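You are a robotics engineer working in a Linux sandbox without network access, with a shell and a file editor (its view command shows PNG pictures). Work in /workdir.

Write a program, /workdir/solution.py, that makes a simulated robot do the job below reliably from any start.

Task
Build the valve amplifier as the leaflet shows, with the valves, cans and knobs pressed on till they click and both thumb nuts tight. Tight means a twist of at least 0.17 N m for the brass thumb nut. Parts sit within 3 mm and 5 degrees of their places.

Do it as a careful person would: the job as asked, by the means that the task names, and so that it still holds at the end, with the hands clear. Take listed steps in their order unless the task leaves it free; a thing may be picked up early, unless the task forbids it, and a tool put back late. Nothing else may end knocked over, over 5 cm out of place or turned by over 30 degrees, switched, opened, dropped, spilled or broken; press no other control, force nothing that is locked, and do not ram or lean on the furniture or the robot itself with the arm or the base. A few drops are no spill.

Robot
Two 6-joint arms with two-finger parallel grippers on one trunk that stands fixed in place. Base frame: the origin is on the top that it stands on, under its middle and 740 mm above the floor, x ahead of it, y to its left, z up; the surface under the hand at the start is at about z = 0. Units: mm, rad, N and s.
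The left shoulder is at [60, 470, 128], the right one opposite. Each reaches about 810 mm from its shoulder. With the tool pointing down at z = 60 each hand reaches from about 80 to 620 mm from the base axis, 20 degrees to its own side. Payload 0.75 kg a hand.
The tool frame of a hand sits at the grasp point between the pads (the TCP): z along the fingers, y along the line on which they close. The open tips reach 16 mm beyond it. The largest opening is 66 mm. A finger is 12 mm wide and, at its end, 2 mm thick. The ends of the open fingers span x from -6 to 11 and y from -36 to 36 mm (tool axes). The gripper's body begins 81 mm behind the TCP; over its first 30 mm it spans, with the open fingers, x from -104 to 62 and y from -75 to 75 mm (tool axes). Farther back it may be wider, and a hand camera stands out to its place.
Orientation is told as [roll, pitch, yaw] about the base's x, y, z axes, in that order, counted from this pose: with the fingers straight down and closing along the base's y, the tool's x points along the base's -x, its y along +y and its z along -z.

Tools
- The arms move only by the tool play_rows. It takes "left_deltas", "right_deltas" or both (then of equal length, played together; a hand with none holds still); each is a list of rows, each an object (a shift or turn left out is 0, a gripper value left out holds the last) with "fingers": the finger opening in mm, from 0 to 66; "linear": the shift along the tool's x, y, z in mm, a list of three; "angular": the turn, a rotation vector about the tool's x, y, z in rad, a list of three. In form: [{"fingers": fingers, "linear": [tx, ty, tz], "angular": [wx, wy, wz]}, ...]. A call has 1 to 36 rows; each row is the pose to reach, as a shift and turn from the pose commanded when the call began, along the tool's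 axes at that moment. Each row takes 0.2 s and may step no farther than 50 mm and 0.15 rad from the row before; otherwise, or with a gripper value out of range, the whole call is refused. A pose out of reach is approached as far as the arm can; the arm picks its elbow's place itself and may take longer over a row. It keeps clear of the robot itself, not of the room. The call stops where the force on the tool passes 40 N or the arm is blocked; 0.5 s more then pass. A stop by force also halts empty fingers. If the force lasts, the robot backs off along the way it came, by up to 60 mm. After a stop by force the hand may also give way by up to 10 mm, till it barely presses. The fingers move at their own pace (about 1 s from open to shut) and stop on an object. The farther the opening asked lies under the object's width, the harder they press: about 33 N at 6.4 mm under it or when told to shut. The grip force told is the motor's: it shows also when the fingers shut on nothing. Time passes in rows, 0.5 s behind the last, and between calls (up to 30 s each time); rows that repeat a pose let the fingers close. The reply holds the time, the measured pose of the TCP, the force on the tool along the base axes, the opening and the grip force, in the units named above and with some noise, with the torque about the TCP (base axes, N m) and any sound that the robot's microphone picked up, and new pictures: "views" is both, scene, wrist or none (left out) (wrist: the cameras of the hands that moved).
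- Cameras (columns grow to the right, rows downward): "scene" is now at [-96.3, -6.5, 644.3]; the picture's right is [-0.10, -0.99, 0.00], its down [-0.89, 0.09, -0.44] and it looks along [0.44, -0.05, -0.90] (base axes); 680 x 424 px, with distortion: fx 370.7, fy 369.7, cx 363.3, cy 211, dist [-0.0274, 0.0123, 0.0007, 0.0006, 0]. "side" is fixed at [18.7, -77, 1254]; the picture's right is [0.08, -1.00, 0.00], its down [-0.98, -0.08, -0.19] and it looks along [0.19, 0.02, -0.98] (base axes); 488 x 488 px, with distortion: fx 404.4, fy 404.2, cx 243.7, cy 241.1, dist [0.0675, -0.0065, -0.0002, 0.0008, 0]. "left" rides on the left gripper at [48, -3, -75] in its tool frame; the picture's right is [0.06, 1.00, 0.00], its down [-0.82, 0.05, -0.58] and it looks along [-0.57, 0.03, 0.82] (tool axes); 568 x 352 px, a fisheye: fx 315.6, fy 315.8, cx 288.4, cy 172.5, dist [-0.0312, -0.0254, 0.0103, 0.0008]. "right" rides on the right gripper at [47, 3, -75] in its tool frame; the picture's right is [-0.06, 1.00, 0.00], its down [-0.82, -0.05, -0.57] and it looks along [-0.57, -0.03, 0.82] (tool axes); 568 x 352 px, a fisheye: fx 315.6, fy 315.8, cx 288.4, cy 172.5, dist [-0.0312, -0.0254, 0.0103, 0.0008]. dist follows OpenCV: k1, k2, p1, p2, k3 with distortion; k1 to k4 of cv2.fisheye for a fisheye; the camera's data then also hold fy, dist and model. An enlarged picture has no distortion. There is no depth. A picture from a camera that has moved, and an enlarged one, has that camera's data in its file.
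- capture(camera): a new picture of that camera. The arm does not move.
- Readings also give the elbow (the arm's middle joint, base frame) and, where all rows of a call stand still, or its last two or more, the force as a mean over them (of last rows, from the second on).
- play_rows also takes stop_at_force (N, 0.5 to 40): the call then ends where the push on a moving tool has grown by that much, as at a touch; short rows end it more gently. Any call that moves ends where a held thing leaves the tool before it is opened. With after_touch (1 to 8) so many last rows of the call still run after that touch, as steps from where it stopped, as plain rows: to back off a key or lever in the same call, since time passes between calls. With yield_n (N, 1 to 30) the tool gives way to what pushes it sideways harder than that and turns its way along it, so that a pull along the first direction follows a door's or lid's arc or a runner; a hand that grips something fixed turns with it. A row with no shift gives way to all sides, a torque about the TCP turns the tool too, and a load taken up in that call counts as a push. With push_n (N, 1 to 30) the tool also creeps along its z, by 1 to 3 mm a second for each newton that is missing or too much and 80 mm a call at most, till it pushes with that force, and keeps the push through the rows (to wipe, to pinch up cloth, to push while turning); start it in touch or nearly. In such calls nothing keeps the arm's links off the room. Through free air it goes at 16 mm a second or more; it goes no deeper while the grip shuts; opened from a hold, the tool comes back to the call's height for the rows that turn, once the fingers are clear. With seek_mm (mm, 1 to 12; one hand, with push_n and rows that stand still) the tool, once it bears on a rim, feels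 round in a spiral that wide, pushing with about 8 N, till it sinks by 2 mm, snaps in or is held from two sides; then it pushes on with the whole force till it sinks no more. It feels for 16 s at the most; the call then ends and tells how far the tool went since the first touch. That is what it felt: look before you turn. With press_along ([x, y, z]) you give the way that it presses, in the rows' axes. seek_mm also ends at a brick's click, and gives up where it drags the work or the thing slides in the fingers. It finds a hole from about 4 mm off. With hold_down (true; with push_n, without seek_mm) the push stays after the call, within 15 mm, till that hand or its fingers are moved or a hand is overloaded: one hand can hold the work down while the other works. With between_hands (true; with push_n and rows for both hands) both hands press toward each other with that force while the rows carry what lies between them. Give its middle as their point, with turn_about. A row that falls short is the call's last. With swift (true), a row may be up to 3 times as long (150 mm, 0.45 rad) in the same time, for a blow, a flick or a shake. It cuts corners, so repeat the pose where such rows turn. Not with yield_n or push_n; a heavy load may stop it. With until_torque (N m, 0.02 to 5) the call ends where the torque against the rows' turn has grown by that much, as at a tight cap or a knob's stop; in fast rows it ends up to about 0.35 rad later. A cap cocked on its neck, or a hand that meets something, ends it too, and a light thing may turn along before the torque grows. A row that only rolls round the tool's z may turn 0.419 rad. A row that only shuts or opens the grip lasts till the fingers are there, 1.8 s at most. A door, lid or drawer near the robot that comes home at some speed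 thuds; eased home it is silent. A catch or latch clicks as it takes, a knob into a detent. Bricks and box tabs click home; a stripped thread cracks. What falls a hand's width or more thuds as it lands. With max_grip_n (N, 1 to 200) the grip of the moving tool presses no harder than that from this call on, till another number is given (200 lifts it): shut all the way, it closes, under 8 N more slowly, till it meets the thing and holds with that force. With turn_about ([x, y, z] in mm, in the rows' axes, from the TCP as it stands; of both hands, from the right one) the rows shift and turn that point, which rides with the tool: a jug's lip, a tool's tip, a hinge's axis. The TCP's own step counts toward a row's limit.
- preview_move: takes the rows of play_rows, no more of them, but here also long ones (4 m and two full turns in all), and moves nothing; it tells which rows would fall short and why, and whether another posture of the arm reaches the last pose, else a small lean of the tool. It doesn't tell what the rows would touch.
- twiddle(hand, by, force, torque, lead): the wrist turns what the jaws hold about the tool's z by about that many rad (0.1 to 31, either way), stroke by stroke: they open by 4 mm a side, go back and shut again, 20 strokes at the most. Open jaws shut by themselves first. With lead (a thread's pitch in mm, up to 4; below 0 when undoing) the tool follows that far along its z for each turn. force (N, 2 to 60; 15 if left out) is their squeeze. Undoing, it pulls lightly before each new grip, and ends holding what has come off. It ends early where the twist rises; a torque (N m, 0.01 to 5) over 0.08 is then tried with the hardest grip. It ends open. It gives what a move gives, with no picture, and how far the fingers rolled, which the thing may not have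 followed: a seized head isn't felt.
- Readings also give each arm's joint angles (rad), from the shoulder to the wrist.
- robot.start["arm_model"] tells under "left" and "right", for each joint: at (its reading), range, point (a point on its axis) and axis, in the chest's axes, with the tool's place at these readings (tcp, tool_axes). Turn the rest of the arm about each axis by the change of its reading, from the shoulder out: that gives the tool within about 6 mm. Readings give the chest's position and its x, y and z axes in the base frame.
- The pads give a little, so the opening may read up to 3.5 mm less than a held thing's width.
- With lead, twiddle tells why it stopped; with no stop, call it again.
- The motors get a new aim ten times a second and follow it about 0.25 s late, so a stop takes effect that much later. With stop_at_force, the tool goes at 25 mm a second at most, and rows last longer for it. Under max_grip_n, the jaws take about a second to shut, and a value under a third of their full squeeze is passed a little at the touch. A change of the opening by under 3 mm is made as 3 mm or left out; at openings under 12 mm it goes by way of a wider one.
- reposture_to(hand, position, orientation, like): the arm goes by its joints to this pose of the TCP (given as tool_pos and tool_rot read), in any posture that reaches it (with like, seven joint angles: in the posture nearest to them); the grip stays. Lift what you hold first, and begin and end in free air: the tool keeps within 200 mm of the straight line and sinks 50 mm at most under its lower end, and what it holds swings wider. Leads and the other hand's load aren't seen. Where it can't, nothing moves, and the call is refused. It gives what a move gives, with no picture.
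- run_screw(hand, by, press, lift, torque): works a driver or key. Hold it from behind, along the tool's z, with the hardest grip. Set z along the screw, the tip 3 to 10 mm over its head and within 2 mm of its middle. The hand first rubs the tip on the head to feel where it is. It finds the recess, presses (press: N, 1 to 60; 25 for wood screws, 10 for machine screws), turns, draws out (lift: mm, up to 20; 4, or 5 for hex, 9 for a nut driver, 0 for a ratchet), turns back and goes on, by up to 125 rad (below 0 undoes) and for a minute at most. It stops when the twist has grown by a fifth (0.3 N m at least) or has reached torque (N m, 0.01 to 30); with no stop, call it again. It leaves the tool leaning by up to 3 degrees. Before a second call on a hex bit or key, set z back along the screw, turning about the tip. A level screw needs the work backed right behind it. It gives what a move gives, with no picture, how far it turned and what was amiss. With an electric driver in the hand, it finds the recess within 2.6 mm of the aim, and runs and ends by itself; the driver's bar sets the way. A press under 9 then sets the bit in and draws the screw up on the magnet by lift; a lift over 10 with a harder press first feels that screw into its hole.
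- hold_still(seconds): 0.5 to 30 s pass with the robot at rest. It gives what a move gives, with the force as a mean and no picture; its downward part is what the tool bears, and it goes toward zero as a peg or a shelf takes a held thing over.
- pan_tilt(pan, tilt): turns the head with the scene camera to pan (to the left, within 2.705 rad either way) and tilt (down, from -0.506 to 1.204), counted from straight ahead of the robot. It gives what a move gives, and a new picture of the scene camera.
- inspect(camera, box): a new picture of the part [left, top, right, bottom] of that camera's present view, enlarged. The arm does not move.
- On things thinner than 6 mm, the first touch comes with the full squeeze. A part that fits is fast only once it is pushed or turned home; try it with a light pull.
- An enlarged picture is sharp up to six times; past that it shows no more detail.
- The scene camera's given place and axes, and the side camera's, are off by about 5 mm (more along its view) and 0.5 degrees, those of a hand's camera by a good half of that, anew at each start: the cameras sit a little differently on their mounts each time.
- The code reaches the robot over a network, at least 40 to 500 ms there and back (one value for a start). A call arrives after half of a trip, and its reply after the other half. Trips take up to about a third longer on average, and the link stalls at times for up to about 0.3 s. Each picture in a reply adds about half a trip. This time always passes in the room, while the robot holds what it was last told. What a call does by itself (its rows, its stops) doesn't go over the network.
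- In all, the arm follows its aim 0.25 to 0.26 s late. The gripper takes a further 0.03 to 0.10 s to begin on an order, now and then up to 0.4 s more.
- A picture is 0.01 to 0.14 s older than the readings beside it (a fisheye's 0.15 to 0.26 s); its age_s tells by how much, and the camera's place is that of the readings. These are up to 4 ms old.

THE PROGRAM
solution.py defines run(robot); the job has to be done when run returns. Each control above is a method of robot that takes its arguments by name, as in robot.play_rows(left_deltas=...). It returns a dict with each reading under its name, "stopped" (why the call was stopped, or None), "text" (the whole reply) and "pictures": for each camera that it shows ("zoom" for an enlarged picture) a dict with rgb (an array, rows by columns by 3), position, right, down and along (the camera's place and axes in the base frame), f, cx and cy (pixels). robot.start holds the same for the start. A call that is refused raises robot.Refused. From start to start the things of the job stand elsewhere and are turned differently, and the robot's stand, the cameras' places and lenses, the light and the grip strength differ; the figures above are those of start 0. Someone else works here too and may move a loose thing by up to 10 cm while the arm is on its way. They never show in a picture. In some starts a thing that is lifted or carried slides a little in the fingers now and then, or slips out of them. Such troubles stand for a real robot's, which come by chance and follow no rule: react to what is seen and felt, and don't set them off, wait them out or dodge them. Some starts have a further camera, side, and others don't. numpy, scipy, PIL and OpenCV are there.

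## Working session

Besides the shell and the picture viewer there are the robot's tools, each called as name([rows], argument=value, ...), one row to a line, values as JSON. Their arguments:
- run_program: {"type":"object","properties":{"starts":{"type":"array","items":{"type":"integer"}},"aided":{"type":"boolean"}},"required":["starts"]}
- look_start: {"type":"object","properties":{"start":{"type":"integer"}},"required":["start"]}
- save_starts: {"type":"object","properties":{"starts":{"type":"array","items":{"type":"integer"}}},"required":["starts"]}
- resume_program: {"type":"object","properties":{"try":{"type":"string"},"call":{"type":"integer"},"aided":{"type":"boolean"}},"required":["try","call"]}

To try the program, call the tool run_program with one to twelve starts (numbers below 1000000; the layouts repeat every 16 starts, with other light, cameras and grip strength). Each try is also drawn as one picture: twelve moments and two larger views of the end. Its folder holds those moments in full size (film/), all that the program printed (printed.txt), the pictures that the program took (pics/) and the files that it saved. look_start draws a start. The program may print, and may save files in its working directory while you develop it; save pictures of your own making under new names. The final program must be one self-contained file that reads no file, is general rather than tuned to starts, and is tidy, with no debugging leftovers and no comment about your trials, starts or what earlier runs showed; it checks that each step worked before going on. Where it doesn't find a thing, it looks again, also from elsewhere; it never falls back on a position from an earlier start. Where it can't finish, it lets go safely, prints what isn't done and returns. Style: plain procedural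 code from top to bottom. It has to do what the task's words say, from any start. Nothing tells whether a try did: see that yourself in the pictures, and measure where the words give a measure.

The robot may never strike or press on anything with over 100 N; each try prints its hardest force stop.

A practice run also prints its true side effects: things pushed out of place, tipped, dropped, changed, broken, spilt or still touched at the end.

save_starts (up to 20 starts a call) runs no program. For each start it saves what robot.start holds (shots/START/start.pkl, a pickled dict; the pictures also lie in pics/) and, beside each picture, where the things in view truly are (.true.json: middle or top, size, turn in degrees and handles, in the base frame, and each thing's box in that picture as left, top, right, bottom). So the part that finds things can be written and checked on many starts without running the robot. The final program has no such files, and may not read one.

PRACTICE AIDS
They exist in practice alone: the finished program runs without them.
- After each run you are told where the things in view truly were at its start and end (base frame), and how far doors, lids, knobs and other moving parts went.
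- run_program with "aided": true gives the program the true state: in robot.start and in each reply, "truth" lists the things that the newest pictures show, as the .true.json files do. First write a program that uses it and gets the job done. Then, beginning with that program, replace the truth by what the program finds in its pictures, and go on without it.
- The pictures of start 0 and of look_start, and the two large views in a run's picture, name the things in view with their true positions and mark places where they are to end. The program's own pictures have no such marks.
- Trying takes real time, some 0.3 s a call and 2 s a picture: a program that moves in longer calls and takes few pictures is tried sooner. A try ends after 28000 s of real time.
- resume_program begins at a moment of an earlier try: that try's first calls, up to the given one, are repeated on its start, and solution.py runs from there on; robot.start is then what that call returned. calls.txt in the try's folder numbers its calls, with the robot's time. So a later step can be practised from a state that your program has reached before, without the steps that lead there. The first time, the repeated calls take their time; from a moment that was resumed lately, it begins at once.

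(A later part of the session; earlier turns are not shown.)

```bash
cd /workdir && cat src/48_world.py src/50_calibrate.py
```

```text
# ---------------------------------------------------------------- what is in the way

def solid(pose, half, low, high, rounding=0.0):
    """An upright box in a frame, its corners rounded; fully rounded it is a cylinder."""
    return Record(inverse=inverse(pose @ shift(z=(low + high) / 2)), rounding=rounding,
                  half=np.append(np.broadcast_to(half, 2), (high - low) / 2))


def from_corner(a, b):
    """The distance from a corner for these gaps to its two sides; below zero inside it."""
    return np.hypot(np.maximum(a, 0), np.maximum(b, 0)) + np.minimum(np.maximum(a, b), 0)


def distance(points, solids, beyond=60.0):
    """From each point to the nearest solid, below zero inside it, and `beyond` at the most."""
    nearest = np.full(points.size // 3, beyond, np.float32)
    columns = np.array([*points.reshape(-1, 3).T, np.ones_like(nearest)], np.float32)
    for thing in solids:
        gaps = abs(np.float32(thing.inverse[:3]) @ columns) - np.float32(thing.half[:, None])
        near = np.flatnonzero(gaps.max(0) < nearest)
        x, y, z = gaps[:, near]
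        nearest[near] = np.minimum(nearest[near], from_corner(from_corner(x + thing.rounding, y + thing.rounding) - thing.rounding, z))
    return nearest.reshape(points.shape[:-1])


def part_solid(kind, pose):
    return solid(pose, kind.half, 0, kind.height, kind.half[0] if kind.is_round else 0)


def post_solids():
    return [solid(np.eye(4), 58, 0, 50, 58), solid(shift(-10), 42, 0, 700, 42)]


def fixed_solids():
    """The chassis, the robot's post and the feet of its arms."""
    solids = [solid(S.chassis, CHASSIS_HALF, 0, PLATE_Z + 2), *post_solids()]
    for hand in (LEFT, RIGHT):
        foot = shift(*SHOULDER[hand][:2])
        solids += [solid(foot, 110, 0, 72, 110), solid(foot, 65, 0, 170, 65)]
    return solids


def room_solids():
    """The wall behind the table, the neighbours' work on both sides, and the leaflet."""
    solids = [solid(shift(835), (100, 2000), 0, 2000), solid(shift(700, 640), (180, 200), 0, 250),
              solid(shift(700, -880), (180, 200), 0, 250)]
    if S.leaflet is not None:
        solids.append(solid(S.leaflet @ shift(5), (5, LEAFLET_HALF), 0, LEAFLET_SLANT))
    return solids


def chassis_solids():
    """What stands on the chassis."""
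    solids = [solid(S.chassis @ shift(x, y), 17, 0, SOCKET_Z, 17) for x, y, _ in SOCKETS]
    solids += [solid(S.chassis @ shift(x, FRONT_ROW), 3, 0, STUD_TOP, 3) for x in (-143, 143)]
    solids += [solid(S.chassis @ shift(x, -72), 4, 0, SHAFT_TOP, 4) for x in (-50, 50)]
    return solids + [part_solid(kind, S.chassis @ seat) for kind, seat in S.fitted]


def obstacles(leave_out=None):
    """All that is known to be in the way; before the survey, anything may stand anywhere on the table."""
    if not S.loose and not S.fitted:
        return [*post_solids(), solid(shift(400), (400, 900), 0, 120), solid(shift(700), (110, 900), 0, 250)]
    loose = [part_solid(part.kind, part.pose) for part in S.loose if part is not leave_out]
    return fixed_solids() + room_solids() + chassis_solids() + loose


# The gripper's rail, its camera and the bracket behind, as middles and half sizes in the tool frame.
HAND_BOXES = (((1, 0, -89), (22, 75, 12)), ((49, 0, -87), (13, 22, 13)), ((-79, 0, -118), (25, 25, 22)),
              ((-20, 0, -120), (60, 30, 22)))
BODY = np.concatenate([middle + half * (2 * np.array(list(np.ndindex(3, 1 + half[1] // 11, 2))) / (2, half[1] // 11, 1) - 1)
                       for middle, half in HAND_BOXES])
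WRIST, WRIST_RADIUS = np.array([(0, 0, -150), (0, 0, -200)]), 48
TIP = 16.0


def finger_points(width, rises=(0, 4, 9, 15, 22, 30, 40, 52, 65, 78, 92)):
    """Points on each of the two fingers, at these distances from their tips."""
    return np.array([[(across * min(6 + 0.3 * rise, 27), side * (width / 2 + out * min(2 + 0.37 * rise, 26)), TIP - rise)
                      for rise in rises for across in (-1, 0, 1) for out in (0, 1)] for side in (-1, 1)])


def part_points(kind):
    rim = disc(kind.half[0], 0)[::4] if kind.is_round else grid(-kind.half, kind.half, kind.half / (kind.half // 20 + 1)).reshape(-1, 3)
    return np.concatenate([rim + (0, 0, z) for z in np.linspace(0, kind.height, kind.height // 20 + 2)])


def hand_hulls(camera):
    """The convex pieces of the hands that may hide things from a camera."""
    hulls = []
    for hand in (LEFT, RIGHT) if camera == SCENE else (camera,):
        boxes = [cube(middle, half) for middle, half in HAND_BOXES if camera == SCENE]
        hulls += [apply(tool_now(hand), points) for points in (*finger_points(opening(hand), (0, 60)), *boxes)]
    return hulls


def hand_solids(tool, width):
    fingers = [solid(tool @ shift(y=side * (width / 2 + thick / 2)), (half, thick / 2), TIP - rise, TIP - rise + 16)
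               for side in (-1, 1) for rise in (16, 32, 48, 64, 80) for half, thick in [(6 + 0.3 * rise, 2 + 0.37 * rise)]]
    boxes = [solid(tool @ shift(*middle), half[:2], -half[2], half[2]) for middle, half in HAND_BOXES]
    return fingers + boxes + [solid(tool, WRIST_RADIUS, -250, -110, WRIST_RADIUS)]


def other_hand(hand):
    other = other_than(hand)
    held, tool = S.arms[other].held, tool_now(other)
    return hand_solids(tool, opening(other)) + ([part_solid(held.kind, tool @ held.pose)] if held else [])


def room_for_hand(tools, width, solids):
    """How near the hand comes to these solids at each tool pose; its body has to keep farther off."""
    body, wrist = apply(tools, BODY), apply(tools, WRIST)
    return np.minimum.reduce([distance(apply(tools, finger_points(width).reshape(-1, 3)), solids).min(-1),
                              np.minimum(distance(body, solids), body[..., 2] - 20).min(-1) - 6,
                              np.minimum(distance(wrist, solids, 120.0), wrist[..., 2] - 20).min(-1) - WRIST_RADIUS])


def room_on_the_way(hand, tools, solids):
    """Like room_for_hand, with what the hand carries, and keeping above things that may have been moved."""
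    held = S.arms[hand].held
    points = finger_points(opening(hand), (0,)).reshape(-1, 3)
    if held:
        points = np.concatenate([points, apply(held.pose, part_points(held.kind))])
    points = apply(tools, points)
    return np.minimum(room_for_hand(tools, opening(hand), solids), np.minimum(distance(points, solids), points[..., 2] - 42).min(-1))


def raised(hand, motors, level, swing):
    """These motor angles with the tool brought up to a level: straight up, or by swinging the shoulder."""
    tool = tool_pose(hand, motors)
    rise = max(level - tool[2, 3], 0)
    straight = motors_for(hand, shift(z=rise) @ tool)
    if not swing and joint_room(straight) > 0:
        return straight
    wrist = links(hand, motors)[1][:3, 3] - SHOULDER[hand]
    return motors - min(rise / length(wrist), max(np.arctan2(length(wrist[:2]), wrist[2]) - 0.4, 0)) * np.eye(6)[1]


def travel(hand, goal, **options):
    """Go to these motor angles on the lowest way that keeps clear of everything known."""
    if joint_room(goal) < -0.15:
        raise Trouble("the place is out of reach")
    if abs(S.arms[hand].lag - USUAL_LAG).max() > 0.02:  # more than friction explains: the robot may have changed a command
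        S.arms[hand].lag, S.arms[hand].aim_known = USUAL_LAG, False
    reset_aim(hand)
    here, solids = S.arms[hand].goal, obstacles() + other_hand(hand)
    shares = np.linspace(0, 1, 14)[:, None]
    ends = room_on_the_way(hand, tool_pose(hand, np.array([here, goal])), solids)
    ways = []
    for level in (0, *range(90, 370, 25)):
        for swing in (False, True) if level else (False,):
            way = np.array([here, raised(hand, here, level, swing), raised(hand, goal, level, swing), goal])
            motors = (way[:-1, None] + shares * np.diff(way, axis=0)[:, None]).reshape(-1, 6)
            tools = tool_pose(hand, motors)
            from_ends = length(tools[:, :3, 3] - tools[[0, -1], None, :3, 3])
            wanted = np.minimum((ends[:, None] + 0.3 * from_ends).min(0), 30) - 2
            lack = max((wanted - room_on_the_way(hand, tools, solids)).max(), 0)
            ways.append(Record(lack=lack, cost=lack + 0.03 * level, waypoints=way[1:]))
        best = min(ways, key=lambda w: w.cost)
        if best.cost <= 0.03 * level:
            break
    note("  travel", hand, tool_pose(hand, goal)[:3, 3], "level", (best.cost - best.lack) / 0.03, "lack", best.lack, ends)  # dev
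    if best.lack > 20 or ends[1] < -8:
        raise Trouble("there is no clear way for the hand")
    if not follow(hand, [*best.waypoints, goal], 30.0 if S.arms[hand].held else 45.0, **options):
        raise Trouble("the hand was stopped on its way")


def park(hand):
    if abs(S.arms[hand].goal - PARKED).max() > 0.01:
        travel(hand, PARKED)


def approach(hand, pose, **options):
    """Travel to a pose in free air and settle there."""
    travel(hand, motors_for(hand, pose) - RUN_UP, **options)
    settle(hand, pose)


# ---------------------------------------------------------------- calibration

def dark_spots(view, scale):
    """Round dark spots on a light ground, as rows of column, row and diameter in mm."""
    grey = view.rgb.astype(np.float32).mean(-1)
    kernel = cv2.getStructuringElement(cv2.MORPH_ELLIPSE, (int(14 * scale) | 1,) * 2)
    ground = cv2.morphologyEx(cv2.GaussianBlur(grey, (0, 0), 0.7), cv2.MORPH_CLOSE, kernel)
    depth = 1 - grey / np.maximum(ground, 1)
    labels, _ = ndimage.label((depth > 0.28) & (ground > 0.5 * np.percentile(grey, 95)))
    spots = []
    for label, box in enumerate(ndimage.find_objects(labels), 1):
        box = tuple(slice(max(0, side.start - 2), side.stop + 2) for side in box)
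        inside = labels[box] == label
        area = inside.sum()
        if area < 3:
            continue
        narrow, wide = np.linalg.eigvalsh(np.cov(np.nonzero(inside)) + np.eye(2) / 12)
        if wide < 4 * narrow and (area < 12 or area > 0.85 * 4 * np.pi * np.sqrt(narrow * wide)):
            row, column = ndimage.center_of_mass(np.clip(depth[box] - 0.12, 0, 0.3) * ndimage.binary_dilation(inside))
            spots.append((column + box[1].start, row + box[0].start, 2 * np.sqrt(area / np.pi) / scale))
    return np.array(spots).reshape(-1, 3)


def match_sockets(view, spots):
    """The chassis's pose as this view has it, and which spots are which sockets' bores."""
    bores = spots[(spots[:, 2] > 5) & (spots[:, 2] < 14), :2]
    seen = on_level(view, bores, SOCKET_Z) @ (1, 1j, 0)
    pattern = SOCKETS @ (1, 1j, 0)
    best = (4.2, None)
    for a, b in ((0, 3), (0, 6), (3, 4), (1, 6), (2, 4)):
        factors = (seen[:, None] - seen) / (pattern[a] - pattern[b])
        for i, j in zip(*np.nonzero(abs(abs(factors) - 1) < 0.2)):
            placed = seen[j] + factors[i, j] * (pattern - pattern[b])
            gaps = abs(placed[:, None] - seen)
            score = np.exp(-(gaps.min(1) / 9) ** 2).sum()
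            if score > best[0]:
                best = (score, (gaps, seen[j] - factors[i, j] * pattern[b], np.angle(factors[i, j])))
    if best[1] is None:
        raise Trouble("the chassis's sockets were not seen")
    gaps, middle, yaw = best[1]
    near = gaps.min(1) < 9
    return shift(middle.real, middle.imag) @ turn(Z, yaw), SOCKETS[near], bores[gaps.argmin(1)[near]]


def sight_chassis(view):
    """The camera's true pose, from the dots on the empty chassis, with the dots and their pixels."""
    scale = pixels_per_mm(view, apply(S.chassis, SOCKETS.mean(0)))
    spots = dark_spots(view, scale)
    _, points, pixels = match_sockets(view, spots)
    small = spots[spots[:, 2] < 5, :2]
    change = np.zeros(6)

    def misses(v):
        seen = project(view, apply(S.chassis, points), view.pose @ from_vector(v))
        return np.concatenate([(seen - pixels).ravel() / 0.3, v[:3] / 20, v[3:] / 0.08])

    for allowed in (2.5, 1.5, 0.7, None):
        change = least_squares(misses, change, loss="soft_l1", x_scale="jac").x
        if allowed is None:
            return view.pose @ from_vector(change), apply(S.chassis, points), pixels
        gaps = length(project(view, apply(S.chassis, DOTS), view.pose @ from_vector(change))[:, None] - small)
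        near = gaps.min(1, initial=np.inf) < allowed * scale
        if near.sum() < 25:
            raise Trouble("too few of the chassis's dots were seen")
        points, pixels = DOTS[near], small[gaps.argmin(1)[near]]


# How far the joints' zeros, the arm's base and the camera's mount may be off.
ERROR_SIZES = np.array([0.07] * 6 + [10, 10, 5, 0.01, 0.01, 0.001] + [3, 3, 3, 0.005, 0.005, 0.005])


def set_errors(hand, errors):
    arm = S.arms[hand]
    arm.offsets = errors[:6]
    arm.base = shift(*SHOULDER[hand]) @ from_vector(errors[6:12]) @ inverse(shift(*SHOULDER[hand]))
    arm.mount = arm.given_mount @ from_vector(errors[12:])


def fit_arm(hand, sightings):
    """Fit the arm's errors to its camera's views of the chassis; gives each view's typical miss in mm."""
    def misses(scaled):
        set_errors(hand, scaled * ERROR_SIZES)
        return [(project(view, points, camera_pose(hand, view.given)) - pixels).ravel() / pixels_per_mm(view, points[0])
                for view, points, pixels in sightings]

    result = least_squares(lambda scaled: np.concatenate([*misses(scaled), 0.15 * scaled]), np.zeros(len(ERROR_SIZES)),
                           diff_step=1e-4, max_nfev=15)
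    return np.array([np.sqrt(np.mean(miss ** 2)) for miss in misses(result.x)])


def calibration_postures(hand, count):
    """Postures, high above the table, whose views of the chassis tell most about the arm's errors."""
    random = np.random.default_rng(S.attempts)
    middle = apply(S.chassis, (0, 0, SOCKET_Z))
    tries = 4000
    cameras = (shift(*middle) @ turn(Z, random.uniform(-np.pi, np.pi, tries)) @ turn(Y, random.uniform(0, 0.9, tries))
               @ shift(z=random.uniform(220, 450, tries)) @ DOWN @ turn(Z, random.uniform(-np.pi, np.pi, tries))
               @ turn(X, -0.17))
    tools = cameras @ inverse(S.arms[hand].mount)
    postures = motors_for(hand, tools)
    body = apply(tools, cube((-20, 0, -60), (85, 75, 80)))
    safe = (body[..., 2].min(1) > 170) & (body[..., 0].max(1) < 500) & (length(body[..., :2]).min(1) > 170)
    postures = postures[safe & (joint_room(postures) > 0.08) & (abs(postures[:, 3]) < 1.4) & (stretch(hand, postures) > 180)][:150]
    marks = apply(S.chassis, SOCKETS)

    def directions(errors):
        set_errors(hand, errors)
        local = apply(inverse(tool_pose(hand, postures) @ S.arms[hand].mount), marks)
        return (local[..., :2] / local[..., 2:]).reshape(len(postures), -1) / 2e-4

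    slopes = np.stack([directions(e) - directions(-e) for e in np.diag(ERROR_SIZES * 0.01)], -1) / 0.02
    set_errors(hand, 0 * ERROR_SIZES)
    gains, known, chosen = np.swapaxes(slopes, 1, 2) @ slopes, np.eye(len(ERROR_SIZES)), []
    for _ in range(min(count, len(postures))):
        chosen.append(np.linalg.slogdet(known + gains)[1].argmax())
        known, gains[chosen[-1]] = known + gains[chosen[-1]], 0
    return sorted(postures[chosen], key=lambda q: q[5])


def plate_colour(view):
    """The colour that a camera gives the chassis's plate; all other colours are judged against it."""
    marks = apply(S.chassis, [(x, y, PLATE_Z) for x in range(-100, 101, 5) for y in (-87, -47, 23)])
    return np.median(view.rgb[nearest_pixel(view.rgb, project(view, marks))], 0)


def calibrate_arm(hand):
    sightings, misses = [], np.array([np.inf])
    for posture in calibration_postures(hand, 9):
        try:
            travel(hand, posture)
            view = look(hand, apply(S.chassis, cube((0, -5, 47), (125, 105, 7))))
            sightings.append((view, *sight_chassis(view)[1:]))
        except Trouble:
            continue
        S.arms[hand].mount_readings.append(inverse(read_pose(hand)) @ view.given)
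        S.arms[hand].given_mount = from_vector(to_vector(np.array(S.arms[hand].mount_readings)).mean(0))
        misses = fit_arm(hand, sightings)
    while len(sightings) > 7 and misses.max() > 0.55:
        del sightings[misses.argmax()]
        misses = fit_arm(hand, sightings)
    park(hand)
    note("calibrated", hand, len(sightings), misses, np.degrees(S.arms[hand].offsets), to_vector(S.arms[hand].base))  # dev
    if len(sightings) < 6 or misses.mean() > 0.5 + 0.2 * S.attempts:
        raise Trouble(f"the {hand} arm could not be calibrated")
    for view, _, _ in sightings:
        view.pose = camera_pose(hand, view.given)
    S.white[hand] = np.median([plate_colour(view) for view, _, _ in sightings], 0)


def calibrate():
    """Find the chassis, then bring the scene camera and both arms into line with it."""
    S.scene_pose = given_pose(act("pan_tilt", pan=-0.1, tilt=0.98)["pictures"][SCENE])
    view = panorama(WORK_AREA)
    S.chassis = match_sockets(view, dark_spots(view, pixels_per_mm(view, (300, -100, 50))))[0]
    view = look(SCENE, apply(S.chassis, cube((0, -5, 47), (110, 95, 7))))
    S.scene_pose = view.pose = sight_chassis(view)[0]
    S.white = {SCENE: plate_colour(view)}
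    for hand in (RIGHT, LEFT):
        calibrate_arm(hand)
```

```bash
cd /workdir && cat src/55_find.py
```

```text
# ---------------------------------------------------------------- finding the parts

LEAFLET = [piece(cube((0, 0, LEAFLET_SLANT / 2), (0, LEAFLET_HALF, LEAFLET_SLANT / 2)), PAPER)]
TABLE_LOW, TABLE_HIGH = np.array([20, -620]), np.array([720, 440])
ANY_FACE, ANY_TILT = np.linspace(0, np.pi, 3), np.linspace(0, np.pi, 13)
WIDE_OPEN = 66.0


def colours_at(view, points):
    pixels = np.float32(project(view, points))
    return np.float32(cv2.remap(view.rgb, pixels[..., 0], pixels[..., 1], cv2.INTER_LINEAR) / S.white[view.camera])


def lowest(kind, poses):
    return apply(poses, kind.corners)[..., 2].min(-1)


def middle_of(kind, pose):
    return apply(pose, (0, 0, kind.height / 2))


def attitudes(kind, tilts):
    """Poses of a part at these angles from upright, each with its mark over the origin and its lowest point level with it."""
    poses = []
    for tilt in tilts[tilts < kind.most_tilt + 0.01]:
        headings = max(round(36 * np.sin(tilt)), 1) if kind.is_round else 120 if kind is GUARD else 28
        for spin in (0, np.pi / 2) if kind is TRANSFORMER and np.sin(tilt) > 0.01 else (0,):
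            poses += list(turn(Z, around(headings)) @ turn(Y, tilt) @ turn(Z, spin))
    poses = np.array(poses)
    return shift(*-apply(poses, kind.mark).T[:2], -lowest(kind, poses)) @ poses


def outside_chassis(point):
    return (abs(apply(inverse(S.chassis), point)[:2]) - CHASSIS_HALF).max()


def levels_near(point, step):
    """The heights at which a fallen part may have come to rest here."""
    outside = outside_chassis(point)
    return np.arange(PLATE_Z if outside < -25 else 0, 135 if outside < 25 else 35, step)


def patches(views, box, detail):
    return [p for p in (patch(view, box, detail) for view in views) if p]


def fit_resting(views, kind, pose):
    """The part at rest that these views show near a pose; one view cannot tell its height or slope.

    Its score tells how clear its edges are, its evidence also how many of them there are."""
    middle, free = middle_of(kind, pose), 0.1 if len(views) == 1 else 1.0
    slope = (0.01 if abs(pose[2, 2]) > 0.999 else 0.2) * free
    close = patches(views, apply(pose, cube((0, 0, kind.height / 2), (*kind.half + 20, kind.height / 2 + 20))), 4.0)
    fitted, scores = refine(close, kind.shape, pose, shift(*middle), (10, 10, 5 * free ** 2, slope, slope, 0.3))
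    if kind.is_round:
        fitted = fitted @ turn(Z, -to_vector(inverse(pose) @ fitted)[5])
    evidence = (scores - 0.2) @ [outline(view, kind.shape, fitted).weights.sum() for view in close]
    sunk = max(-2 - lowest(kind, fitted), 0)
    return Record(kind=kind, pose=fitted, score=scores.sum() / len(views), evidence=evidence - 8 * sunk)


def look_alikes(kind, pose):
    """The other poses in which a part fills much the same space."""
    turns = [frame(axes, 0) for axes in Rotation.create_group("O").as_matrix()] if kind is TRANSFORMER else [DOWN]
    return [pose @ shift(z=kind.height / 2) @ other @ shift(z=-kind.height / 2) for other in turns
            if other[1, :3].sum() > 0 and kind.most_tilt == np.pi]


def guesses(views, kind, mark_at, reach, tilts, levels):
    """Roughly fitting poses, with their scores, of a part whose mark the first view shows within reach of a point."""
    pixel, size = project(views[0], mark_at), length(kind.corners - kind.mark).max() + reach + 6
    ends = on_level(views[0], pixel, min(levels)), on_level(views[0], pixel, max(levels) + kind.height)
    wide = patches(views, np.concatenate([cube(end, (size, size, 0)) for end in ends]), 1.3)
    offsets = grid((-reach, -reach), (reach, reach), 2.0 if reach < 20 else 2.5).reshape(-1, 3)
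    tried = []
    for rest in attitudes(kind, tilts) if wide else ():
        height = apply(rest, kind.mark)[2]
        centres = np.array([on_level(views[0], pixel, level + height) for level in levels]) - (0, 0, height)
        shifts = (centres[:, None] + offsets).reshape(-1, 3)
        scores = sum(rough_scores(view, kind.shape, shift(*centres.mean(0)) @ rest, shifts - centres.mean(0)) for view in wide)
        tried.append((scores.max(), shift(*shifts[scores.argmax()]) @ rest))
    return sorted(tried, key=lambda t: -t[0])


def signs(view, sign, size, z):
    """The points at height z where a colour or a set of rings shows best."""
    points = grid(TABLE_LOW, TABLE_HIGH, 1.0, z)
    rgb = cv2.GaussianBlur(colours_at(view, points), (0, 0), 0.8)
    if isinstance(sign, tuple):
        along_x, along_y = np.gradient(rgb.mean(-1))
        votes = 0
        for c, s, _ in circle(1, 0, around(24)).astype(np.float32):
            edge = np.maximum(abs(along_x * c + along_y * s) - abs(along_y * c - along_x * s) - 0.002, 0)
            for radius in sign:
                votes = votes + np.roll(edge / (edge + 0.01), (-round(radius * c), -round(radius * s)), (0, 1))
        votes = votes / (24 * len(sign))
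    else:
        votes = cv2.GaussianBlur(likeness(tint_of(rgb), sign) * rgb.any(-1), (0, 0), 0.4 * size)
    peaks = (votes == ndimage.maximum_filter(votes, 19)) & (votes > 0.15)
    return points[peaks][np.argsort(-votes[peaks])]


def behind_fixtures(view, points):
    """Which of these points are seen on the chassis, the leaflet or the robot rather than on the table."""
    pixels = project(view, points)
    hidden = distance(on_level(view, pixels, PLATE_Z), fixed_solids()) < -4
    covers = [apply(S.chassis @ seat, part_points(kind)) for kind, seat in S.fitted]
    for cover in covers + ([] if S.leaflet is None else [apply(S.leaflet, LEAFLET[0].points)]):
        hidden |= within(pixels, silhouette(view, cover), 4.0)
    return hidden


def overlap(view, a, b):
    """Whether two finds are seen in much the same place."""
    return any(within(project(view, apply(p.pose, [p.kind.mark, (0, 0, p.kind.height / 2)])),
                      silhouette(view, apply(q.pose, part_points(q.kind))), 3.0).any() for p, q in ((a, b), (b, a)))


def distinct(view, parts):
    """These finds, the best first, without those that repeat a better one."""
    kept = []
    for part in sorted(parts, key=lambda p: -p.score):
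        if not any(overlap(view, part, other) for other in kept):
            kept.append(part)
    return kept


def is_free(kind, pose):
    """Whether a part could be here, going by what has been fitted."""
    fitted = [part_solid(other, S.chassis @ seat) for other, seat in S.fitted if not (other.plugs_in and kind in (SHIELD, GUARD))]
    return distance(middle_of(kind, pose)[None], fitted)[0] > 0


def finds(view, kind, rough):
    """The parts that these rough guesses turn out to be. Places where a closer look showed none count for less."""
    rough = [pose for _, pose in sorted(rough, key=lambda g: -g[0]) if is_free(kind, pose)]
    parts = [fit_resting([view], kind, pose) for pose in rough[:20]]
    for part in parts:
        part.score -= 0.08 * sum(length((middle_of(kind, part.pose) - place)[:2]) < 25 for name, place in S.mistaken if name == kind.name)
    return distinct(view, [part for part in parts if part.score > 0.25])


def detect(view, kind):
    """The parts of a kind that stand or lie on the table in their usual way."""
    level = GUARD_REST_Z if kind is GUARD else 0.0
    tilts = ANY_FACE[:2 if kind.height > 3 * kind.half[0] else 1]
    reach = 4 if isinstance(kind.sign, tuple) else 2 * round(0.35 * kind.half.max()) + 4
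    marks = signs(view, kind.sign, kind.half.min(), level + kind.mark[2])
    marks = marks[~behind_fixtures(view, marks)][:18]
    return finds(view, kind, [guess for at in marks for guess in guesses([view], kind, at, reach, tilts, [level])[:3]])


def detect_fallen(view, kind, spot):
    """The parts of a kind round a spot, whichever way they lie and on whatever."""
    colour = kind.shape[0].colour
    marks = (grid(spot[:2] - 80, spot[:2] + 80, 40, spot[2] + 10).reshape(-1, 3) if colour == GREY
             else signs(view, colour, kind.half.min(), spot[2] + 15)[:10])
    return finds(view, kind, [guess for at in marks for guess in guesses([view], kind, at, 20, ANY_TILT, levels_near(at, 28))[:4]])


def find_leaflet(view):
    """The frame of the leaflet's foot, with z running up the sheet; None where none is seen."""
    wide = patch(view, cube((600, -100, 100), (180, 480, 100)), 0.45)
    offsets = grid((-100, -48), (100, 48), 4.0).reshape(-1, 3)
    tried = []
    for y, yaw in itertools.product(range(-300, 200, 100), np.arange(-0.15, 0.16, 0.025)):
        pose = shift(540, y) @ turn(Z, yaw) @ turn(Y, LEAFLET_LEAN)
        scores = rough_scores(wide, LEAFLET, pose, offsets)
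        tried.append((scores.max(), shift(*offsets[scores.argmax()]) @ pose))
    score, pose = max(tried, key=lambda t: t[0])
    note("leaflet", score, pose[:2, 3], heading(pose[:2, 0]))  # dev
    return pose if score > 0.3 else None


def known(kind):
    return [part for part in S.loose if part.kind is kind]


def still_to_fit(kind):
    return sum(other is kind for other, _ in STEPS[len(S.fitted):])


def forget(part):
    S.loose = [other for other in S.loose if other is not part]


def survey():
    """Look over the whole table for the loose parts; those that are hidden from the head are kept as they were."""
    for hand in (LEFT, RIGHT):
        park(hand)
    view = panorama(WORK_AREA)
    S.table_tint = np.median(tint_of(colours_at(view, grid((100, -500), (520, 330), 10))), (0, 1))
    if S.leaflet is None:
        S.leaflet = find_leaflet(view)
    hidden = [part for part in S.loose if behind_fixtures(view, apply(part.pose, part_points(part.kind))).any()]
    S.loose = [part for kind in KINDS if still_to_fit(kind) for part in
               distinct(view, detect(view, kind) + [old for old in hidden if old.kind is kind])[:still_to_fit(kind)]]
    note("survey", [(p.kind.name[:9], middle_of(p.kind, p.pose).round().astype(int).tolist(), round(float(p.score), 2)) for p in S.loose])  # dev


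def viewpoint(hand, point, slant, far, solids, across=(0, 0, 0)):
    """Motor angles from which the hand's camera sees a point at about this slant, if possible from across a direction."""
    random, tries = np.random.default_rng(S.attempts), 2500
    slants = abs(slant + random.normal(0, 0.25, tries))
    cameras = (shift(*point) @ turn(Z, random.uniform(-np.pi, np.pi, tries)) @ turn(Y, slants) @ shift(z=far) @ DOWN
               @ turn(Z, random.uniform(-np.pi, np.pi, tries)))
    tools = cameras @ turn(X, -0.17) @ inverse(S.arms[hand].mount)
    motors = motors_for(hand, tools)
    usable = joint_room(motors) > 0.03
    ways, tools, motors = -cameras[usable, :3, 2], tools[usable], motors[usable]
    sight = distance(point + ways[:, None] * np.arange(21, far, 12.0)[:, None], solids).min(-1)
    room = room_for_hand(tools, WIDE_OPEN, solids)
    cost = (1.5 * abs(slants[usable] - slant) + 0.5 * abs(ways @ across) + 0.05 * abs(motors - S.arms[hand].goal).sum(1)
            + 0.03 * np.maximum(18 - sight, 0) + 0.01 * np.maximum(160 - stretch(hand, motors), 0))
    if not (room > 22).any():
        raise Trouble(f"the {hand} hand has no room to look at the place")
    return motors[np.where(room > 22, cost, np.inf).argmin()]


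def look_from(hand, motors):
    park(other_than(hand))
    travel(hand, motors, fingers=WIDE_OPEN)
    set_fingers(hand, WIDE_OPEN)


def look_at_part(camera, kind, pose, margin=22):
    points = apply(pose, part_points(kind))
    return look(camera, np.concatenate([points + step for step in cube((0, 0, 0), (margin, margin, 0))[::2]]))


def examine(hand, part):
    """Look at a loose part from above and from the side, and bring its pose up to date; where it is gone, forget it."""
    kind, middle, views = part.kind, middle_of(part.kind, part.pose), []
    for slant in (0, 0.7):
        look_from(hand, viewpoint(hand, middle, slant, 190 + 0.8 * kind.half.max(), obstacles(part), part.pose[:3, 2] * (1, 1, 0)))
        views.append(look_at_part(hand, kind, part.pose, 35))
    fits, mark = [fit_resting(views, kind, part.pose)], apply(part.pose, kind.mark)
    for reach, tilts, levels, count in ((14, ANY_FACE, [max(lowest(kind, part.pose), 0)], 4), (20, ANY_TILT, levels_near(middle, 11), 12)):
        fits += [fit_resting(views, kind, pose) for _, pose in guesses(views, kind, mark, reach, tilts, levels)[:count]]
        best = max(fits, key=lambda fit: (is_free(kind, fit.pose), fit.evidence))
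        if best.score > 0.42:
            break
    best = max([best] + [fit_resting(views, kind, pose) for pose in look_alikes(kind, best.pose)], key=lambda fit: fit.evidence)
    note("examined", kind.name, best.score, best.evidence, len(fits), middle_of(kind, best.pose), middle_of(kind, best.pose) - middle, best.pose[:3, 2]); seen("examine", views, kind, best.pose)  # dev
    if best.score < 0.3 or not is_free(kind, best.pose):
        forget(part)
        S.mistaken.append((kind.name, middle))
        raise Trouble(f"the {kind.name} is not where it was thought to be")
    part.pose, part.score = best.pose, best.score
    return views


def nearer_hand(point):
    return LEFT if point[1] > -30 else RIGHT


def confirm(part):
    """Examine a part with the nearer hand, or else the other one. Tells whether it is there."""
    nearer = nearer_hand(part.pose[:3, 3])
    for hand in (nearer, other_than(nearer)):
        if any(other is part for other in S.loose):
            with contextlib.suppress(Trouble):
                return bool(examine(hand, part))
    return False


def search(kind):
    """Look for one more part with the hands' cameras: first round the place where it was lost, then all over the table."""
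    spots = np.concatenate([S.lost_at[None] * (1, 1, 0), grid((100, -560), (660, 420), 140).reshape(-1, 3)])
    away = length((spots - S.lost_at)[:, :2])
    for slant, index in sorted(itertools.product((0, 0.5), range(len(spots))), key=lambda v: away[v[1]] + 400 * v[0]):
        spot = spots[index] + (0, 0, levels_near(spots[index], 28)[0])
        hand = nearer_hand(spot)
        if away[index] > SEARCH_LIMIT[0] - 400 * slant: break  # dev
        with contextlib.suppress(Trouble):
            look_from(hand, viewpoint(hand, spot, slant, 330, obstacles()))
            view = look(hand, cube(spot, (105, 105, 0)))
            parts = detect_fallen(view, kind, spot) if away[index] < 220 else detect(view, kind)
            note("search", spot, slant, [(middle_of(kind, p.pose).round().tolist(), round(float(p.score), 2)) for p in parts]); seen("search", [view], kind, parts[0].pose if parts else shift(*spot))  # dev
            for part in [part for part in parts if not any(overlap(view, part, other) for other in known(kind))][:2]:
                S.loose.append(part)
                if confirm(part):
                    return
                forget(part)
    raise Hopeless(f"the {kind.name} was not found anywhere")


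def find_again(kind):
    """Make sure where all loose parts of a kind are."""
    survey()
    for part in known(kind):
        confirm(part)
    while len(known(kind)) < still_to_fit(kind):
        search(kind)
```

```bash
cd /workdir && cat src/60_pick.py
```

```text
# ---------------------------------------------------------------- picking up

FIT, PASS, MOVE = "to fit it", "to hand it over", "to move it"
BACK_OFF = 45.0
DETOUR = 22.0  # what putting a part down and taking it anew costs, in mm of room for the fingers


def not_table(view, points):
    """Which of these points a view shows in another colour than the table's."""
    off = tint_of(cv2.GaussianBlur(colours_at(view, points), (0, 0), 0.8)) - S.table_tint
    return (length(off[..., :2]) > 0.17) | (off[..., 2] < -0.9) | (off[..., 2] > 0.35)


def clutter_round(view, part):
    """Points of whatever lies round a part, from a view from above."""
    middle = middle_of(part.kind, part.pose)[:2]
    points = grid(middle - 70, middle + 70, 2.0, 18)
    pixels = project(view, points)
    taken = not_table(view, points) & colours_at(view, points).any(-1)
    for cover in [apply(part.pose, p.points) for p in part.kind.shape] + view.hidden_by:
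        taken &= ~within(pixels.reshape(-1, 2), silhouette(view, cover), -3.5 * pixels_per_mm(view, points[35, 35])).reshape(taken.shape)
    return points[ndimage.binary_opening(taken)]


def grips(heights, turns, leans, offsets=(0,), flips=(0,)):
    """Tool poses in a part's frame: at a height, from a side, leaning from its axis, and held back."""
    height, side, lean, offset, flip = np.array(list(itertools.product(heights, turns, leans, offsets, flips))).T
    return shift(z=height) @ turn(Z, side) @ turn(Y, lean) @ shift(z=offset) @ DOWN @ turn(Z, flip)


def lean_of(tools):
    """How far each tool is from pointing straight down."""
    return np.arccos(-tools[..., 2, 2].clip(-1, 1))


def width_at(kind, grip):
    if not kind.is_round:
        return 2 * kind.half[abs(grip[..., :2, 1]).argmax(-1)]
    return np.where(grip[..., 2, 3] < 34, 2 * kind.half[0], kind.width)


def reach_for(hand, tools, back=BACK_OFF):
    return np.minimum(joint_room(motors_for(hand, tools)), joint_room(motors_for(hand, tools @ shift(z=-back))))


def seat_turns(kind, seat):
    """The poses, all equally right, that a part may have in its seat."""
    return S.chassis @ seat @ turn(Z, around(36 if kind.is_round else 2))


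def reach_at_seat(hand, tools, kind, seat):
    above = shift(z=entry_depth(kind, seat) + 20) @ tools
    return np.minimum(joint_room(motors_for(hand, tools)), joint_room(motors_for(hand, above)))


def top_grips(hand, kind, seat):
    """The grips from above, each with its cost in mm of room; infinite where it cannot fit the part."""
    if kind is GUARD:
        choices = (grips([kind.grip], around(2), (0, 0.13, -0.13, 0.26, -0.26))[:, None] @ turn(X, np.linspace(-0.12, 0.12, 7))).reshape(-1, 4, 4)
    else:
        choices = grips([kind.grip], around(24 if kind.is_round else 4), (0, 0.13, -0.13, 0.26, -0.26, 0.39, -0.39))
    if seat is None:
        return choices, np.full(len(choices), np.inf)
    reach = reach_at_seat(hand, seat_turns(kind, seat)[:, None] @ choices, kind, seat).max(0)
    fits = (reach > 0) & ((lean_of(choices) < 0.01) | (kind is not NUT))
    askew = abs(choices[:, 2, 1])  # a plate held askew by its edges tips out of the grip easily
    return choices, np.where(fits, 20 * lean_of(choices) + 80 * askew + 40 * np.maximum(0.3 - reach, 0), np.inf)


def fitting_hand(kind, seat):
    return min((RIGHT, LEFT), key=lambda hand: top_grips(hand, kind, seat)[1].min())


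def side_grips(hand, kind, pose, seat):
    """The grips that can only move a part, turn it over or hand it on, with their uses and costs."""
    heights = np.arange(21, kind.height - 14, 5.0) if kind.plugs_in else {max(kind.height - 16, 9.5), max(kind.height / 2, 9.5)}
    sides = heading(pose[2, :2]) + around(32) if kind.is_round else around(4)
    choices = grips(heights, sides, (0.8, 0.95, 1.17, 1.37, np.pi / 2, 1.77, 1.97, 2.2, 2.35), (6, 10), (0, np.pi))
    lean, height = lean_of(choices), choices[:, 2, 3]
    cost = 6 * lean_of(pose @ choices)
    if not kind.plugs_in:
        return choices, np.full(len(choices), MOVE), cost + DETOUR * np.where(lean < 1, 1, 2)
    passes = (height < kind.height - 41) & (lean > 1.3) & (hand == LEFT and seat is not None)
    return choices, np.where(passes, PASS, MOVE), cost + 5 * abs(np.cos(lean)) + np.where(passes, 0.05 * height, DETOUR)


def grip_choices(hand, kind, pose, seat):
    """The grips that this hand can reach, each with what it is good for and what it costs in mm of room."""
    choices, cost = top_grips(hand, kind, seat)
    uses = np.where(np.isfinite(cost), FIT, MOVE)
    cost = np.where(uses == FIT, cost, DETOUR * (3 if kind.plugs_in else 1) + 20 * lean_of(choices))
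    if kind is not GUARD and (kind.plugs_in or pose[2, 2] < 0.97):
        choices, uses, cost = map(np.concatenate, zip((choices, uses, cost), side_grips(hand, kind, pose, seat)))
    tools = pose @ choices
    usable = (lean_of(tools) < 1.05) & (abs(tools[:, 2, 1]) < 0.6) & (reach_for(hand, tools) > 0)
    return choices[usable], uses[usable], cost[usable]


def clear_of_robot(hand, tool):
    """Ask the robot whether its own body leaves room for a grip and for the way into it."""
    for pose in (tool, tool @ shift(z=-BACK_OFF)):
        closer = shift(*4 * unit(SHOULDER[hand] - pose[:3, 3]) * (1, 1, 0)) @ pose
        rows = rows_to(hand, links(hand, motors_for(hand, closer[None]))[2])
        if "no clear posture" in act("preview_move", **{hand + "_deltas": rows})["text"]:
            return False
    return True


def choose_grip(hand, part, seat, clutter=(), checked=False):
    """The best grip for this hand, with its use, its worth and how wide the fingers may open."""
    choices, uses, cost = grip_choices(hand, part.kind, part.pose, seat)
    if not len(choices):
        return Record(hand=hand, worth=-np.inf, room=-np.inf)
    tools, widths, solids = part.pose @ choices, width_at(part.kind, choices), obstacles(part)
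    reach, (room, gap) = reach_for(hand, tools), np.zeros((2, len(choices)))
    for width in np.unique(widths):
        alike = widths == width
        fingers = apply(tools[alike], finger_points(width + 8).reshape(-1, 3))
        beside = cKDTree(clutter[:, :2]).query(fingers[..., :2], distance_upper_bound=20)[0] if len(clutter) else 20
        room[alike] = np.minimum(room_for_hand(tools[alike], width + 8, solids), 20 * (fingers[..., 2].min(1) - 1.5))
        gap[alike] = np.minimum(room[alike], np.maximum(beside - 3, fingers[..., 2] - 30).min(1))
    for tried in S.tried_grips:
        cost = cost + 15 * np.exp(-(length(to_vector(inverse(tried) @ tools) / (20, 20, 20, 0.4, 0.4, 0.4))) ** 2)
    worth = (np.minimum(gap, 7) + 1.5 * np.minimum(gap, 0) + 3 * np.minimum(room, 0) - cost - 20 * np.maximum(0.25 - reach, 0)
             - 0.3 * abs(motors_for(hand, tools) - S.arms[hand].goal).sum(1))
    ranked = np.argsort(-worth)[:30]
    best = next((index for index in ranked if not checked or clear_of_robot(hand, tools[index])), ranked[0])
    note("  grip", hand, uses[best], choices[best][2, 3], "lean", lean_of(choices[best]), lean_of(tools[best]), "room", room[best], gap[best], gap.max(), "cost", cost[best], "reach", reach[best], len(clutter)) if checked else 0  # dev
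    return Record(hand=hand, pose=choices[best], use=uses[best], worth=worth[best], room=room[best],
                  opening=min(widths[best] + 8 + np.clip(2 * gap[best] - 4, 0, 8), WIDE_OPEN))


def grips_well(hand, held):
    return -5 < opening(hand) - width_at(held.kind, inverse(held.pose)) < 3


def check_grip(hand):
    held = S.arms[hand].held
    if opening(hand) < 8:
        lose_hold(hand)
    if not grips_well(hand, held):
        raise Trouble(f"the {hand} hand does not hold the {held.kind.name} as it should")


def close_on(hand, kind, pose, use):
    set_fingers(hand, 0)
    held = Record(kind=kind, pose=inverse(tool_now(hand)) @ pose, use=use, tries=0)
    note("closed", hand, opening(hand), held.pose[:3, 3])  # dev
    if not grips_well(hand, held):
        raise Trouble(f"the {hand} hand did not get hold of the {kind.name}")
    S.arms[hand].held = held


def measure_held(hand):
    """Find, with the hand's camera and the head's, how the part lies between the fingers: it may have slid or swung."""
    check_grip(hand)
    held, tool = S.arms[hand].held, tool_now(hand)
    kind = held.kind
    views = [look_at_part(camera, kind, tool @ held.pose, 18) for camera in (hand, SCENE)]
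    box = apply(tool @ held.pose, cube((0, 0, kind.height / 2), (*kind.half + 24, kind.height / 2 + 20)))
    wide, close = patches(views, box, 1.3), patches(views, box, 4.0)
    centred = shift(y=-middle_of(kind, held.pose)[1]) @ held.pose
    slides = grid((-12, -12), (12, 18), 1.5).reshape(-1, 3)[:, [0, 2, 1]] @ tool[:3, :3].T
    tried = []
    for swing in np.arange(-0.5, 0.51, 0.05):
        swung = tool @ turn(Y, swing) @ centred
        scores = sum(rough_scores(view, kind.shape, swung, slides) for view in wide).reshape(17, 21)
        for index in np.flatnonzero(scores == ndimage.maximum_filter(scores, 3)):
            tried.append((scores.flat[index] * (1 - 0.2 * abs(swing)), shift(*slides[index]) @ swung))
    starts = [tool @ centred] + [pose for _, pose in sorted(tried, key=lambda t: -t[0])[:16]]
    fits = [refine(close, kind.shape, start, tool, (3, 0.5, 3, 0.005, 0.08, 0.005)) for start in starts]
    pose, scores = fits[np.argmax([scores.sum() * (1 if index else 1.06) for index, (_, scores) in enumerate(fits)])]
    note("held", hand, scores, to_vector(inverse(tool) @ pose @ inverse(held.pose)), [round(float(f[1].mean()), 2) for f in fits[:5]]); seen("held", views, kind, pose)  # dev
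    if scores.max() < 0.25:
        raise Trouble(f"the {kind.name} cannot be made out in the {hand} hand")
    held.pose = inverse(tool) @ pose


def pick(hand, part, seat):
    """Pick a loose part up."""
    kind = part.kind
    views = examine(hand, part)
    plan = choose_grip(hand, part, seat, clutter_round(views[0], part), checked=True)
    if plan.room < -5:
        raise Trouble(f"there is no room to grip the {kind.name}")
    S.tried_grips.append(part.pose @ plan.pose)
    approach(hand, part.pose @ plan.pose @ shift(z=-BACK_OFF))
    views.append(look_at_part(hand, kind, part.pose))
    before = part.pose  # dev
    part.pose = fit_resting(views, kind, part.pose).pose
    score = fit_resting(views[-1:], kind, part.pose).score
    note("last look", score, middle_of(kind, part.pose) - middle_of(kind, before)); seen("last", views[-1:], kind, part.pose)  # dev
    if score < 0.25:
        raise Trouble(f"the {kind.name} has been moved")
    set_fingers(hand, plan.opening)
    slide(hand, part.pose @ plan.pose @ shift(z=-BACK_OFF + 8))
    if not reach_in(hand, part.pose @ plan.pose):
        raise Trouble(f"the fingers met something before they were round the {kind.name}")
    close_on(hand, kind, part.pose, plan.use)
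    forget(part)
    S.tried_grips = []
    lift(hand, BACK_OFF)
    check_grip(hand)


def lift(hand, height):
    """Raise the hand straight up, as far as it reaches."""
    ends = shift(z=np.linspace(height, 0, 6)) @ tool_goal(hand)
    slide(hand, ends[(joint_room(motors_for(hand, ends)) > -0.1).argmax()])


def meeting_poses(held, seat):
    """Tool poses of both hands for passing a part from the left hand to the right one's fitting grip."""
    choices, cost = top_grips(RIGHT, held.kind, seat)
    choices = choices[cost <= cost.min() + 1]
    giver = hand_solids(inverse(held.pose), opening(LEFT) + 14)
    taker = np.concatenate([finger_points(held.kind.width + 14).reshape(-1, 3), BODY])
    gaps = distance(apply(choices, taker), giver).min(-1)
    random, tries = np.random.default_rng(S.attempts), 3000
    chosen = random.choice(np.argsort(-np.minimum(gaps, 12))[:10], tries)
    lefts = (shift(*random.uniform((240, -40, 70), (420, 180, 190), (tries, 3)).T) @ turn(Z, random.normal(np.pi / 2, 0.6, tries))
             @ turn(Y, random.uniform(0.3, 1.3, tries)) @ DOWN @ turn(Z, random.uniform(-np.pi, np.pi, tries)))
    rights = lefts @ held.pose @ choices[chosen]
    reach = np.minimum(reach_for(LEFT, lefts), reach_for(RIGHT, rights, BACK_OFF + 40))
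    lefts, rights, gaps, reach = (values[reach > 0.05] for values in (lefts, rights, gaps[chosen], reach))
    room = np.minimum.reduce([room_on_the_way(LEFT, lefts, obstacles()),
                              *(room_for_hand(rights @ shift(z=-back), WIDE_OPEN, obstacles()) for back in (0, BACK_OFF + 40))])
    twist = abs(motors_for(LEFT, lefts)[:, 3]) + abs(motors_for(RIGHT, rights)[:, 3])
    worth = np.minimum(room, 30) + 3 * np.minimum(gaps, 12) + 30 * np.minimum(reach, 0.3) - 0.12 * lefts[:, 2, 3] - 3 * twist
    if not len(worth) or gaps[worth.argmax()] < 2 or room[worth.argmax()] < 15:
        raise Trouble(f"the hands cannot meet over the {held.kind.name}")
    best = worth.argmax()
    note("meeting", len(worth), lefts[best][:3, 3], lefts[best][:3, 2], rights[best][:3, 2], "gap", gaps[best], "room", room[best], reach[best], twist[best])  # dev
    return lefts[best], inverse(lefts[best] @ held.pose) @ rights[best]


def hand_over(seat):
    """Pass the part from the left hand to the right one."""
    held = S.arms[LEFT].held
    for _ in range(3):
        left, grip = meeting_poses(held, seat)
        before = held.pose
        approach(LEFT, left)
        measure_held(LEFT)
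        if moved(held.kind, before, held.pose) < 8:
            break
    pose = tool_now(LEFT) @ held.pose
    travel(RIGHT, motors_for(RIGHT, pose @ grip @ shift(z=-BACK_OFF - 40)), fingers=WIDE_OPEN)
    settle(RIGHT, pose @ grip @ shift(z=-BACK_OFF))
    check_grip(LEFT)
    views = [look_at_part(RIGHT, held.kind, pose)]
    close = patches(views, cube(middle_of(held.kind, pose), held.kind.height / 2 + 15), 4.0)
    before = pose  # dev
    pose, score = refine(close, held.kind.shape, pose, pose @ grip, (2, 2, 1, 0.01, 0.01, 0.005), (3, 2, 1.5, 1, 0.7, 0.5, 0.3))
    note("right sees", score[0], to_vector(inverse(before @ grip) @ pose @ grip)); seen("meet", views, held.kind, pose)  # dev
    set_fingers(RIGHT, held.kind.width + 14)
    settle(RIGHT, pose @ grip @ shift(z=-BACK_OFF + 8))
    if not reach_in(RIGHT, pose @ grip):
        raise Trouble(f"the right hand did not get round the {held.kind.name}")
    check_grip(LEFT)
    close_on(RIGHT, held.kind, pose, FIT)
    let_go(LEFT)
    park(LEFT)


def moved(kind, before, after):
    """How far apart two poses of a part put its surface."""
    return length(apply(after, part_points(kind)) - apply(before, part_points(kind))).max()


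def let_go(hand):
    """Open the fingers and draw the hand back along them."""
    S.arms[hand].held = None
    set_fingers(hand, min(opening(hand) + 12, WIDE_OPEN))
    ends = tool_goal(hand) @ shift(z=np.linspace(-BACK_OFF, 0, 6))
    slide(hand, ends[(joint_room(motors_for(hand, ends)) > -0.1).argmax()])


def free_spots(kind, hand, taker):
    """Spots on the table that suit a part which one hand puts down and another picks up, with their worth."""
    spots = grid((90, -500), (520, 330), 5.0)
    taken = ndimage.binary_opening(not_table(panorama(WORK_AREA, 2), spots))
    free = 5.0 * ndimage.distance_transform_edt(np.pad(~taken, 1))[1:-1, 1:-1]
    free = np.minimum(free, distance(spots + (0, 0, 10), obstacles(), 200.0))
    worth = (np.minimum(free - max(kind.half.max(), kind.height / 2), 35)
             - 0.5 * np.maximum(abs(length((spots - SHOULDER[taker])[..., :2]) - 400) - 130, 0)
             - 0.5 * np.maximum(length((spots - SHOULDER[hand])[..., :2]) - 540, 0))
    order = np.argsort(-worth.ravel())[:600:8]
    return spots.reshape(-1, 3)[order], worth.ravel()[order]


def set_down(hand, seat):
    """Put the held part on a free piece of table, as near as can be to the way that it is best picked up from."""
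    held = S.arms[hand].held
    kind, grip = held.kind, inverse(held.pose)
    spots, spot_worth = free_spots(kind, hand, LEFT if kind.plugs_in else fitting_hand(kind, seat))
    spin = np.pi / 2 - heading(grip[:3, 1])
    spin = spin if kind.is_round else np.pi / 2 * np.round(spin / (np.pi / 2))
    choices = []
    for rank, tilt in enumerate((np.pi / 2, 1.2, 0.9) if kind.plugs_in else (0, np.pi / 2, np.pi)):
        rests = (turn(Z, around(12))[:, None] @ turn(Y, np.array([tilt, -tilt])) @ turn(Z, spin) @ shift(z=-kind.height / 2)).reshape(-1, 4, 4)
        places = (shift(*spots.T)[:, None] @ shift(z=-lowest(kind, rests)) @ rests).reshape(-1, 4, 4)
        reach = reach_for(hand, places @ grip)
        usable = (reach > 0) & (lean_of(places @ grip) < 1.15)
        room = room_for_hand(places[usable] @ grip, opening(hand) + 12, obstacles())
        worth = np.repeat(spot_worth, len(rests))[usable] + np.minimum(room, 20) + 40 * np.minimum(reach[usable], 0.3) - 45 * rank
        choices += zip(worth[room > 3], places[usable][room > 3])
    if not choices:
        raise Trouble(f"there is no free place to put the {kind.name} down")
    worth, place = max(choices, key=lambda c: c[0])
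    note("set down", hand, middle_of(kind, place), place[:3, 2], worth, (place @ grip)[:3, 2])  # dev
    approach(hand, shift(z=BACK_OFF) @ place @ grip)
    with contextlib.suppress(Trouble):
        measure_held(hand)
    slide(hand, shift(z=-1.5 - lowest(kind, place @ grip @ held.pose)) @ place @ grip, stop_at_force=8)
    S.loose.append(Record(kind=kind, pose=place @ grip @ held.pose, score=0.5))
    let_go(hand)


def best_plan(parts, seat):
    """Which of these parts to take, with which hand and how."""
    plans = [(choose_grip(hand, part, seat), part) for part in parts for hand in (LEFT, RIGHT)]
    plan, part = max(plans, key=lambda p: p[0].worth + 20 * p[1].score)
    if plan.worth == -np.inf:
        raise Trouble(f"the {part.kind.name} is out of reach")
    return plan, part


def standing_in_the_way(plan, part):
    """The standing parts that the hand would knock over on this grip."""
    return [other for other in S.loose if other is not part and other.pose[2, 2] > 0.9 and other.kind.height > 40
            and room_for_hand(part.pose @ plan.pose, plan.opening, [part_solid(other.kind, other.pose)]) < 1]


def holder():
    return next((hand for hand in (RIGHT, LEFT) if S.arms[hand].held), None)


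def fetch(kind, seat):
    """Get a part of this kind into a hand that can fit it; tells which hand that is."""
    for _ in range(12):
        hand = holder()
        if hand is None:
            if not known(kind):
                search(kind)
            plan, part = best_plan([part for part in known(kind) if outside_chassis(part.pose[:3, 3]) < 0] or known(kind), seat)
            in_the_way = standing_in_the_way(plan, part)
            if in_the_way:
                plan, part = best_plan(in_the_way, None)
            pick(plan.hand, part, None if in_the_way else seat)
            continue
        held = S.arms[hand].held
        held.tries += 1
        if held.use == MOVE or held.tries > 2:
            set_down(hand, seat if held.kind is kind else None)
        elif held.use == PASS:
            hand_over(seat)
        else:
            return hand
    raise Trouble(f"no good grip on the {kind.name} was had")
```

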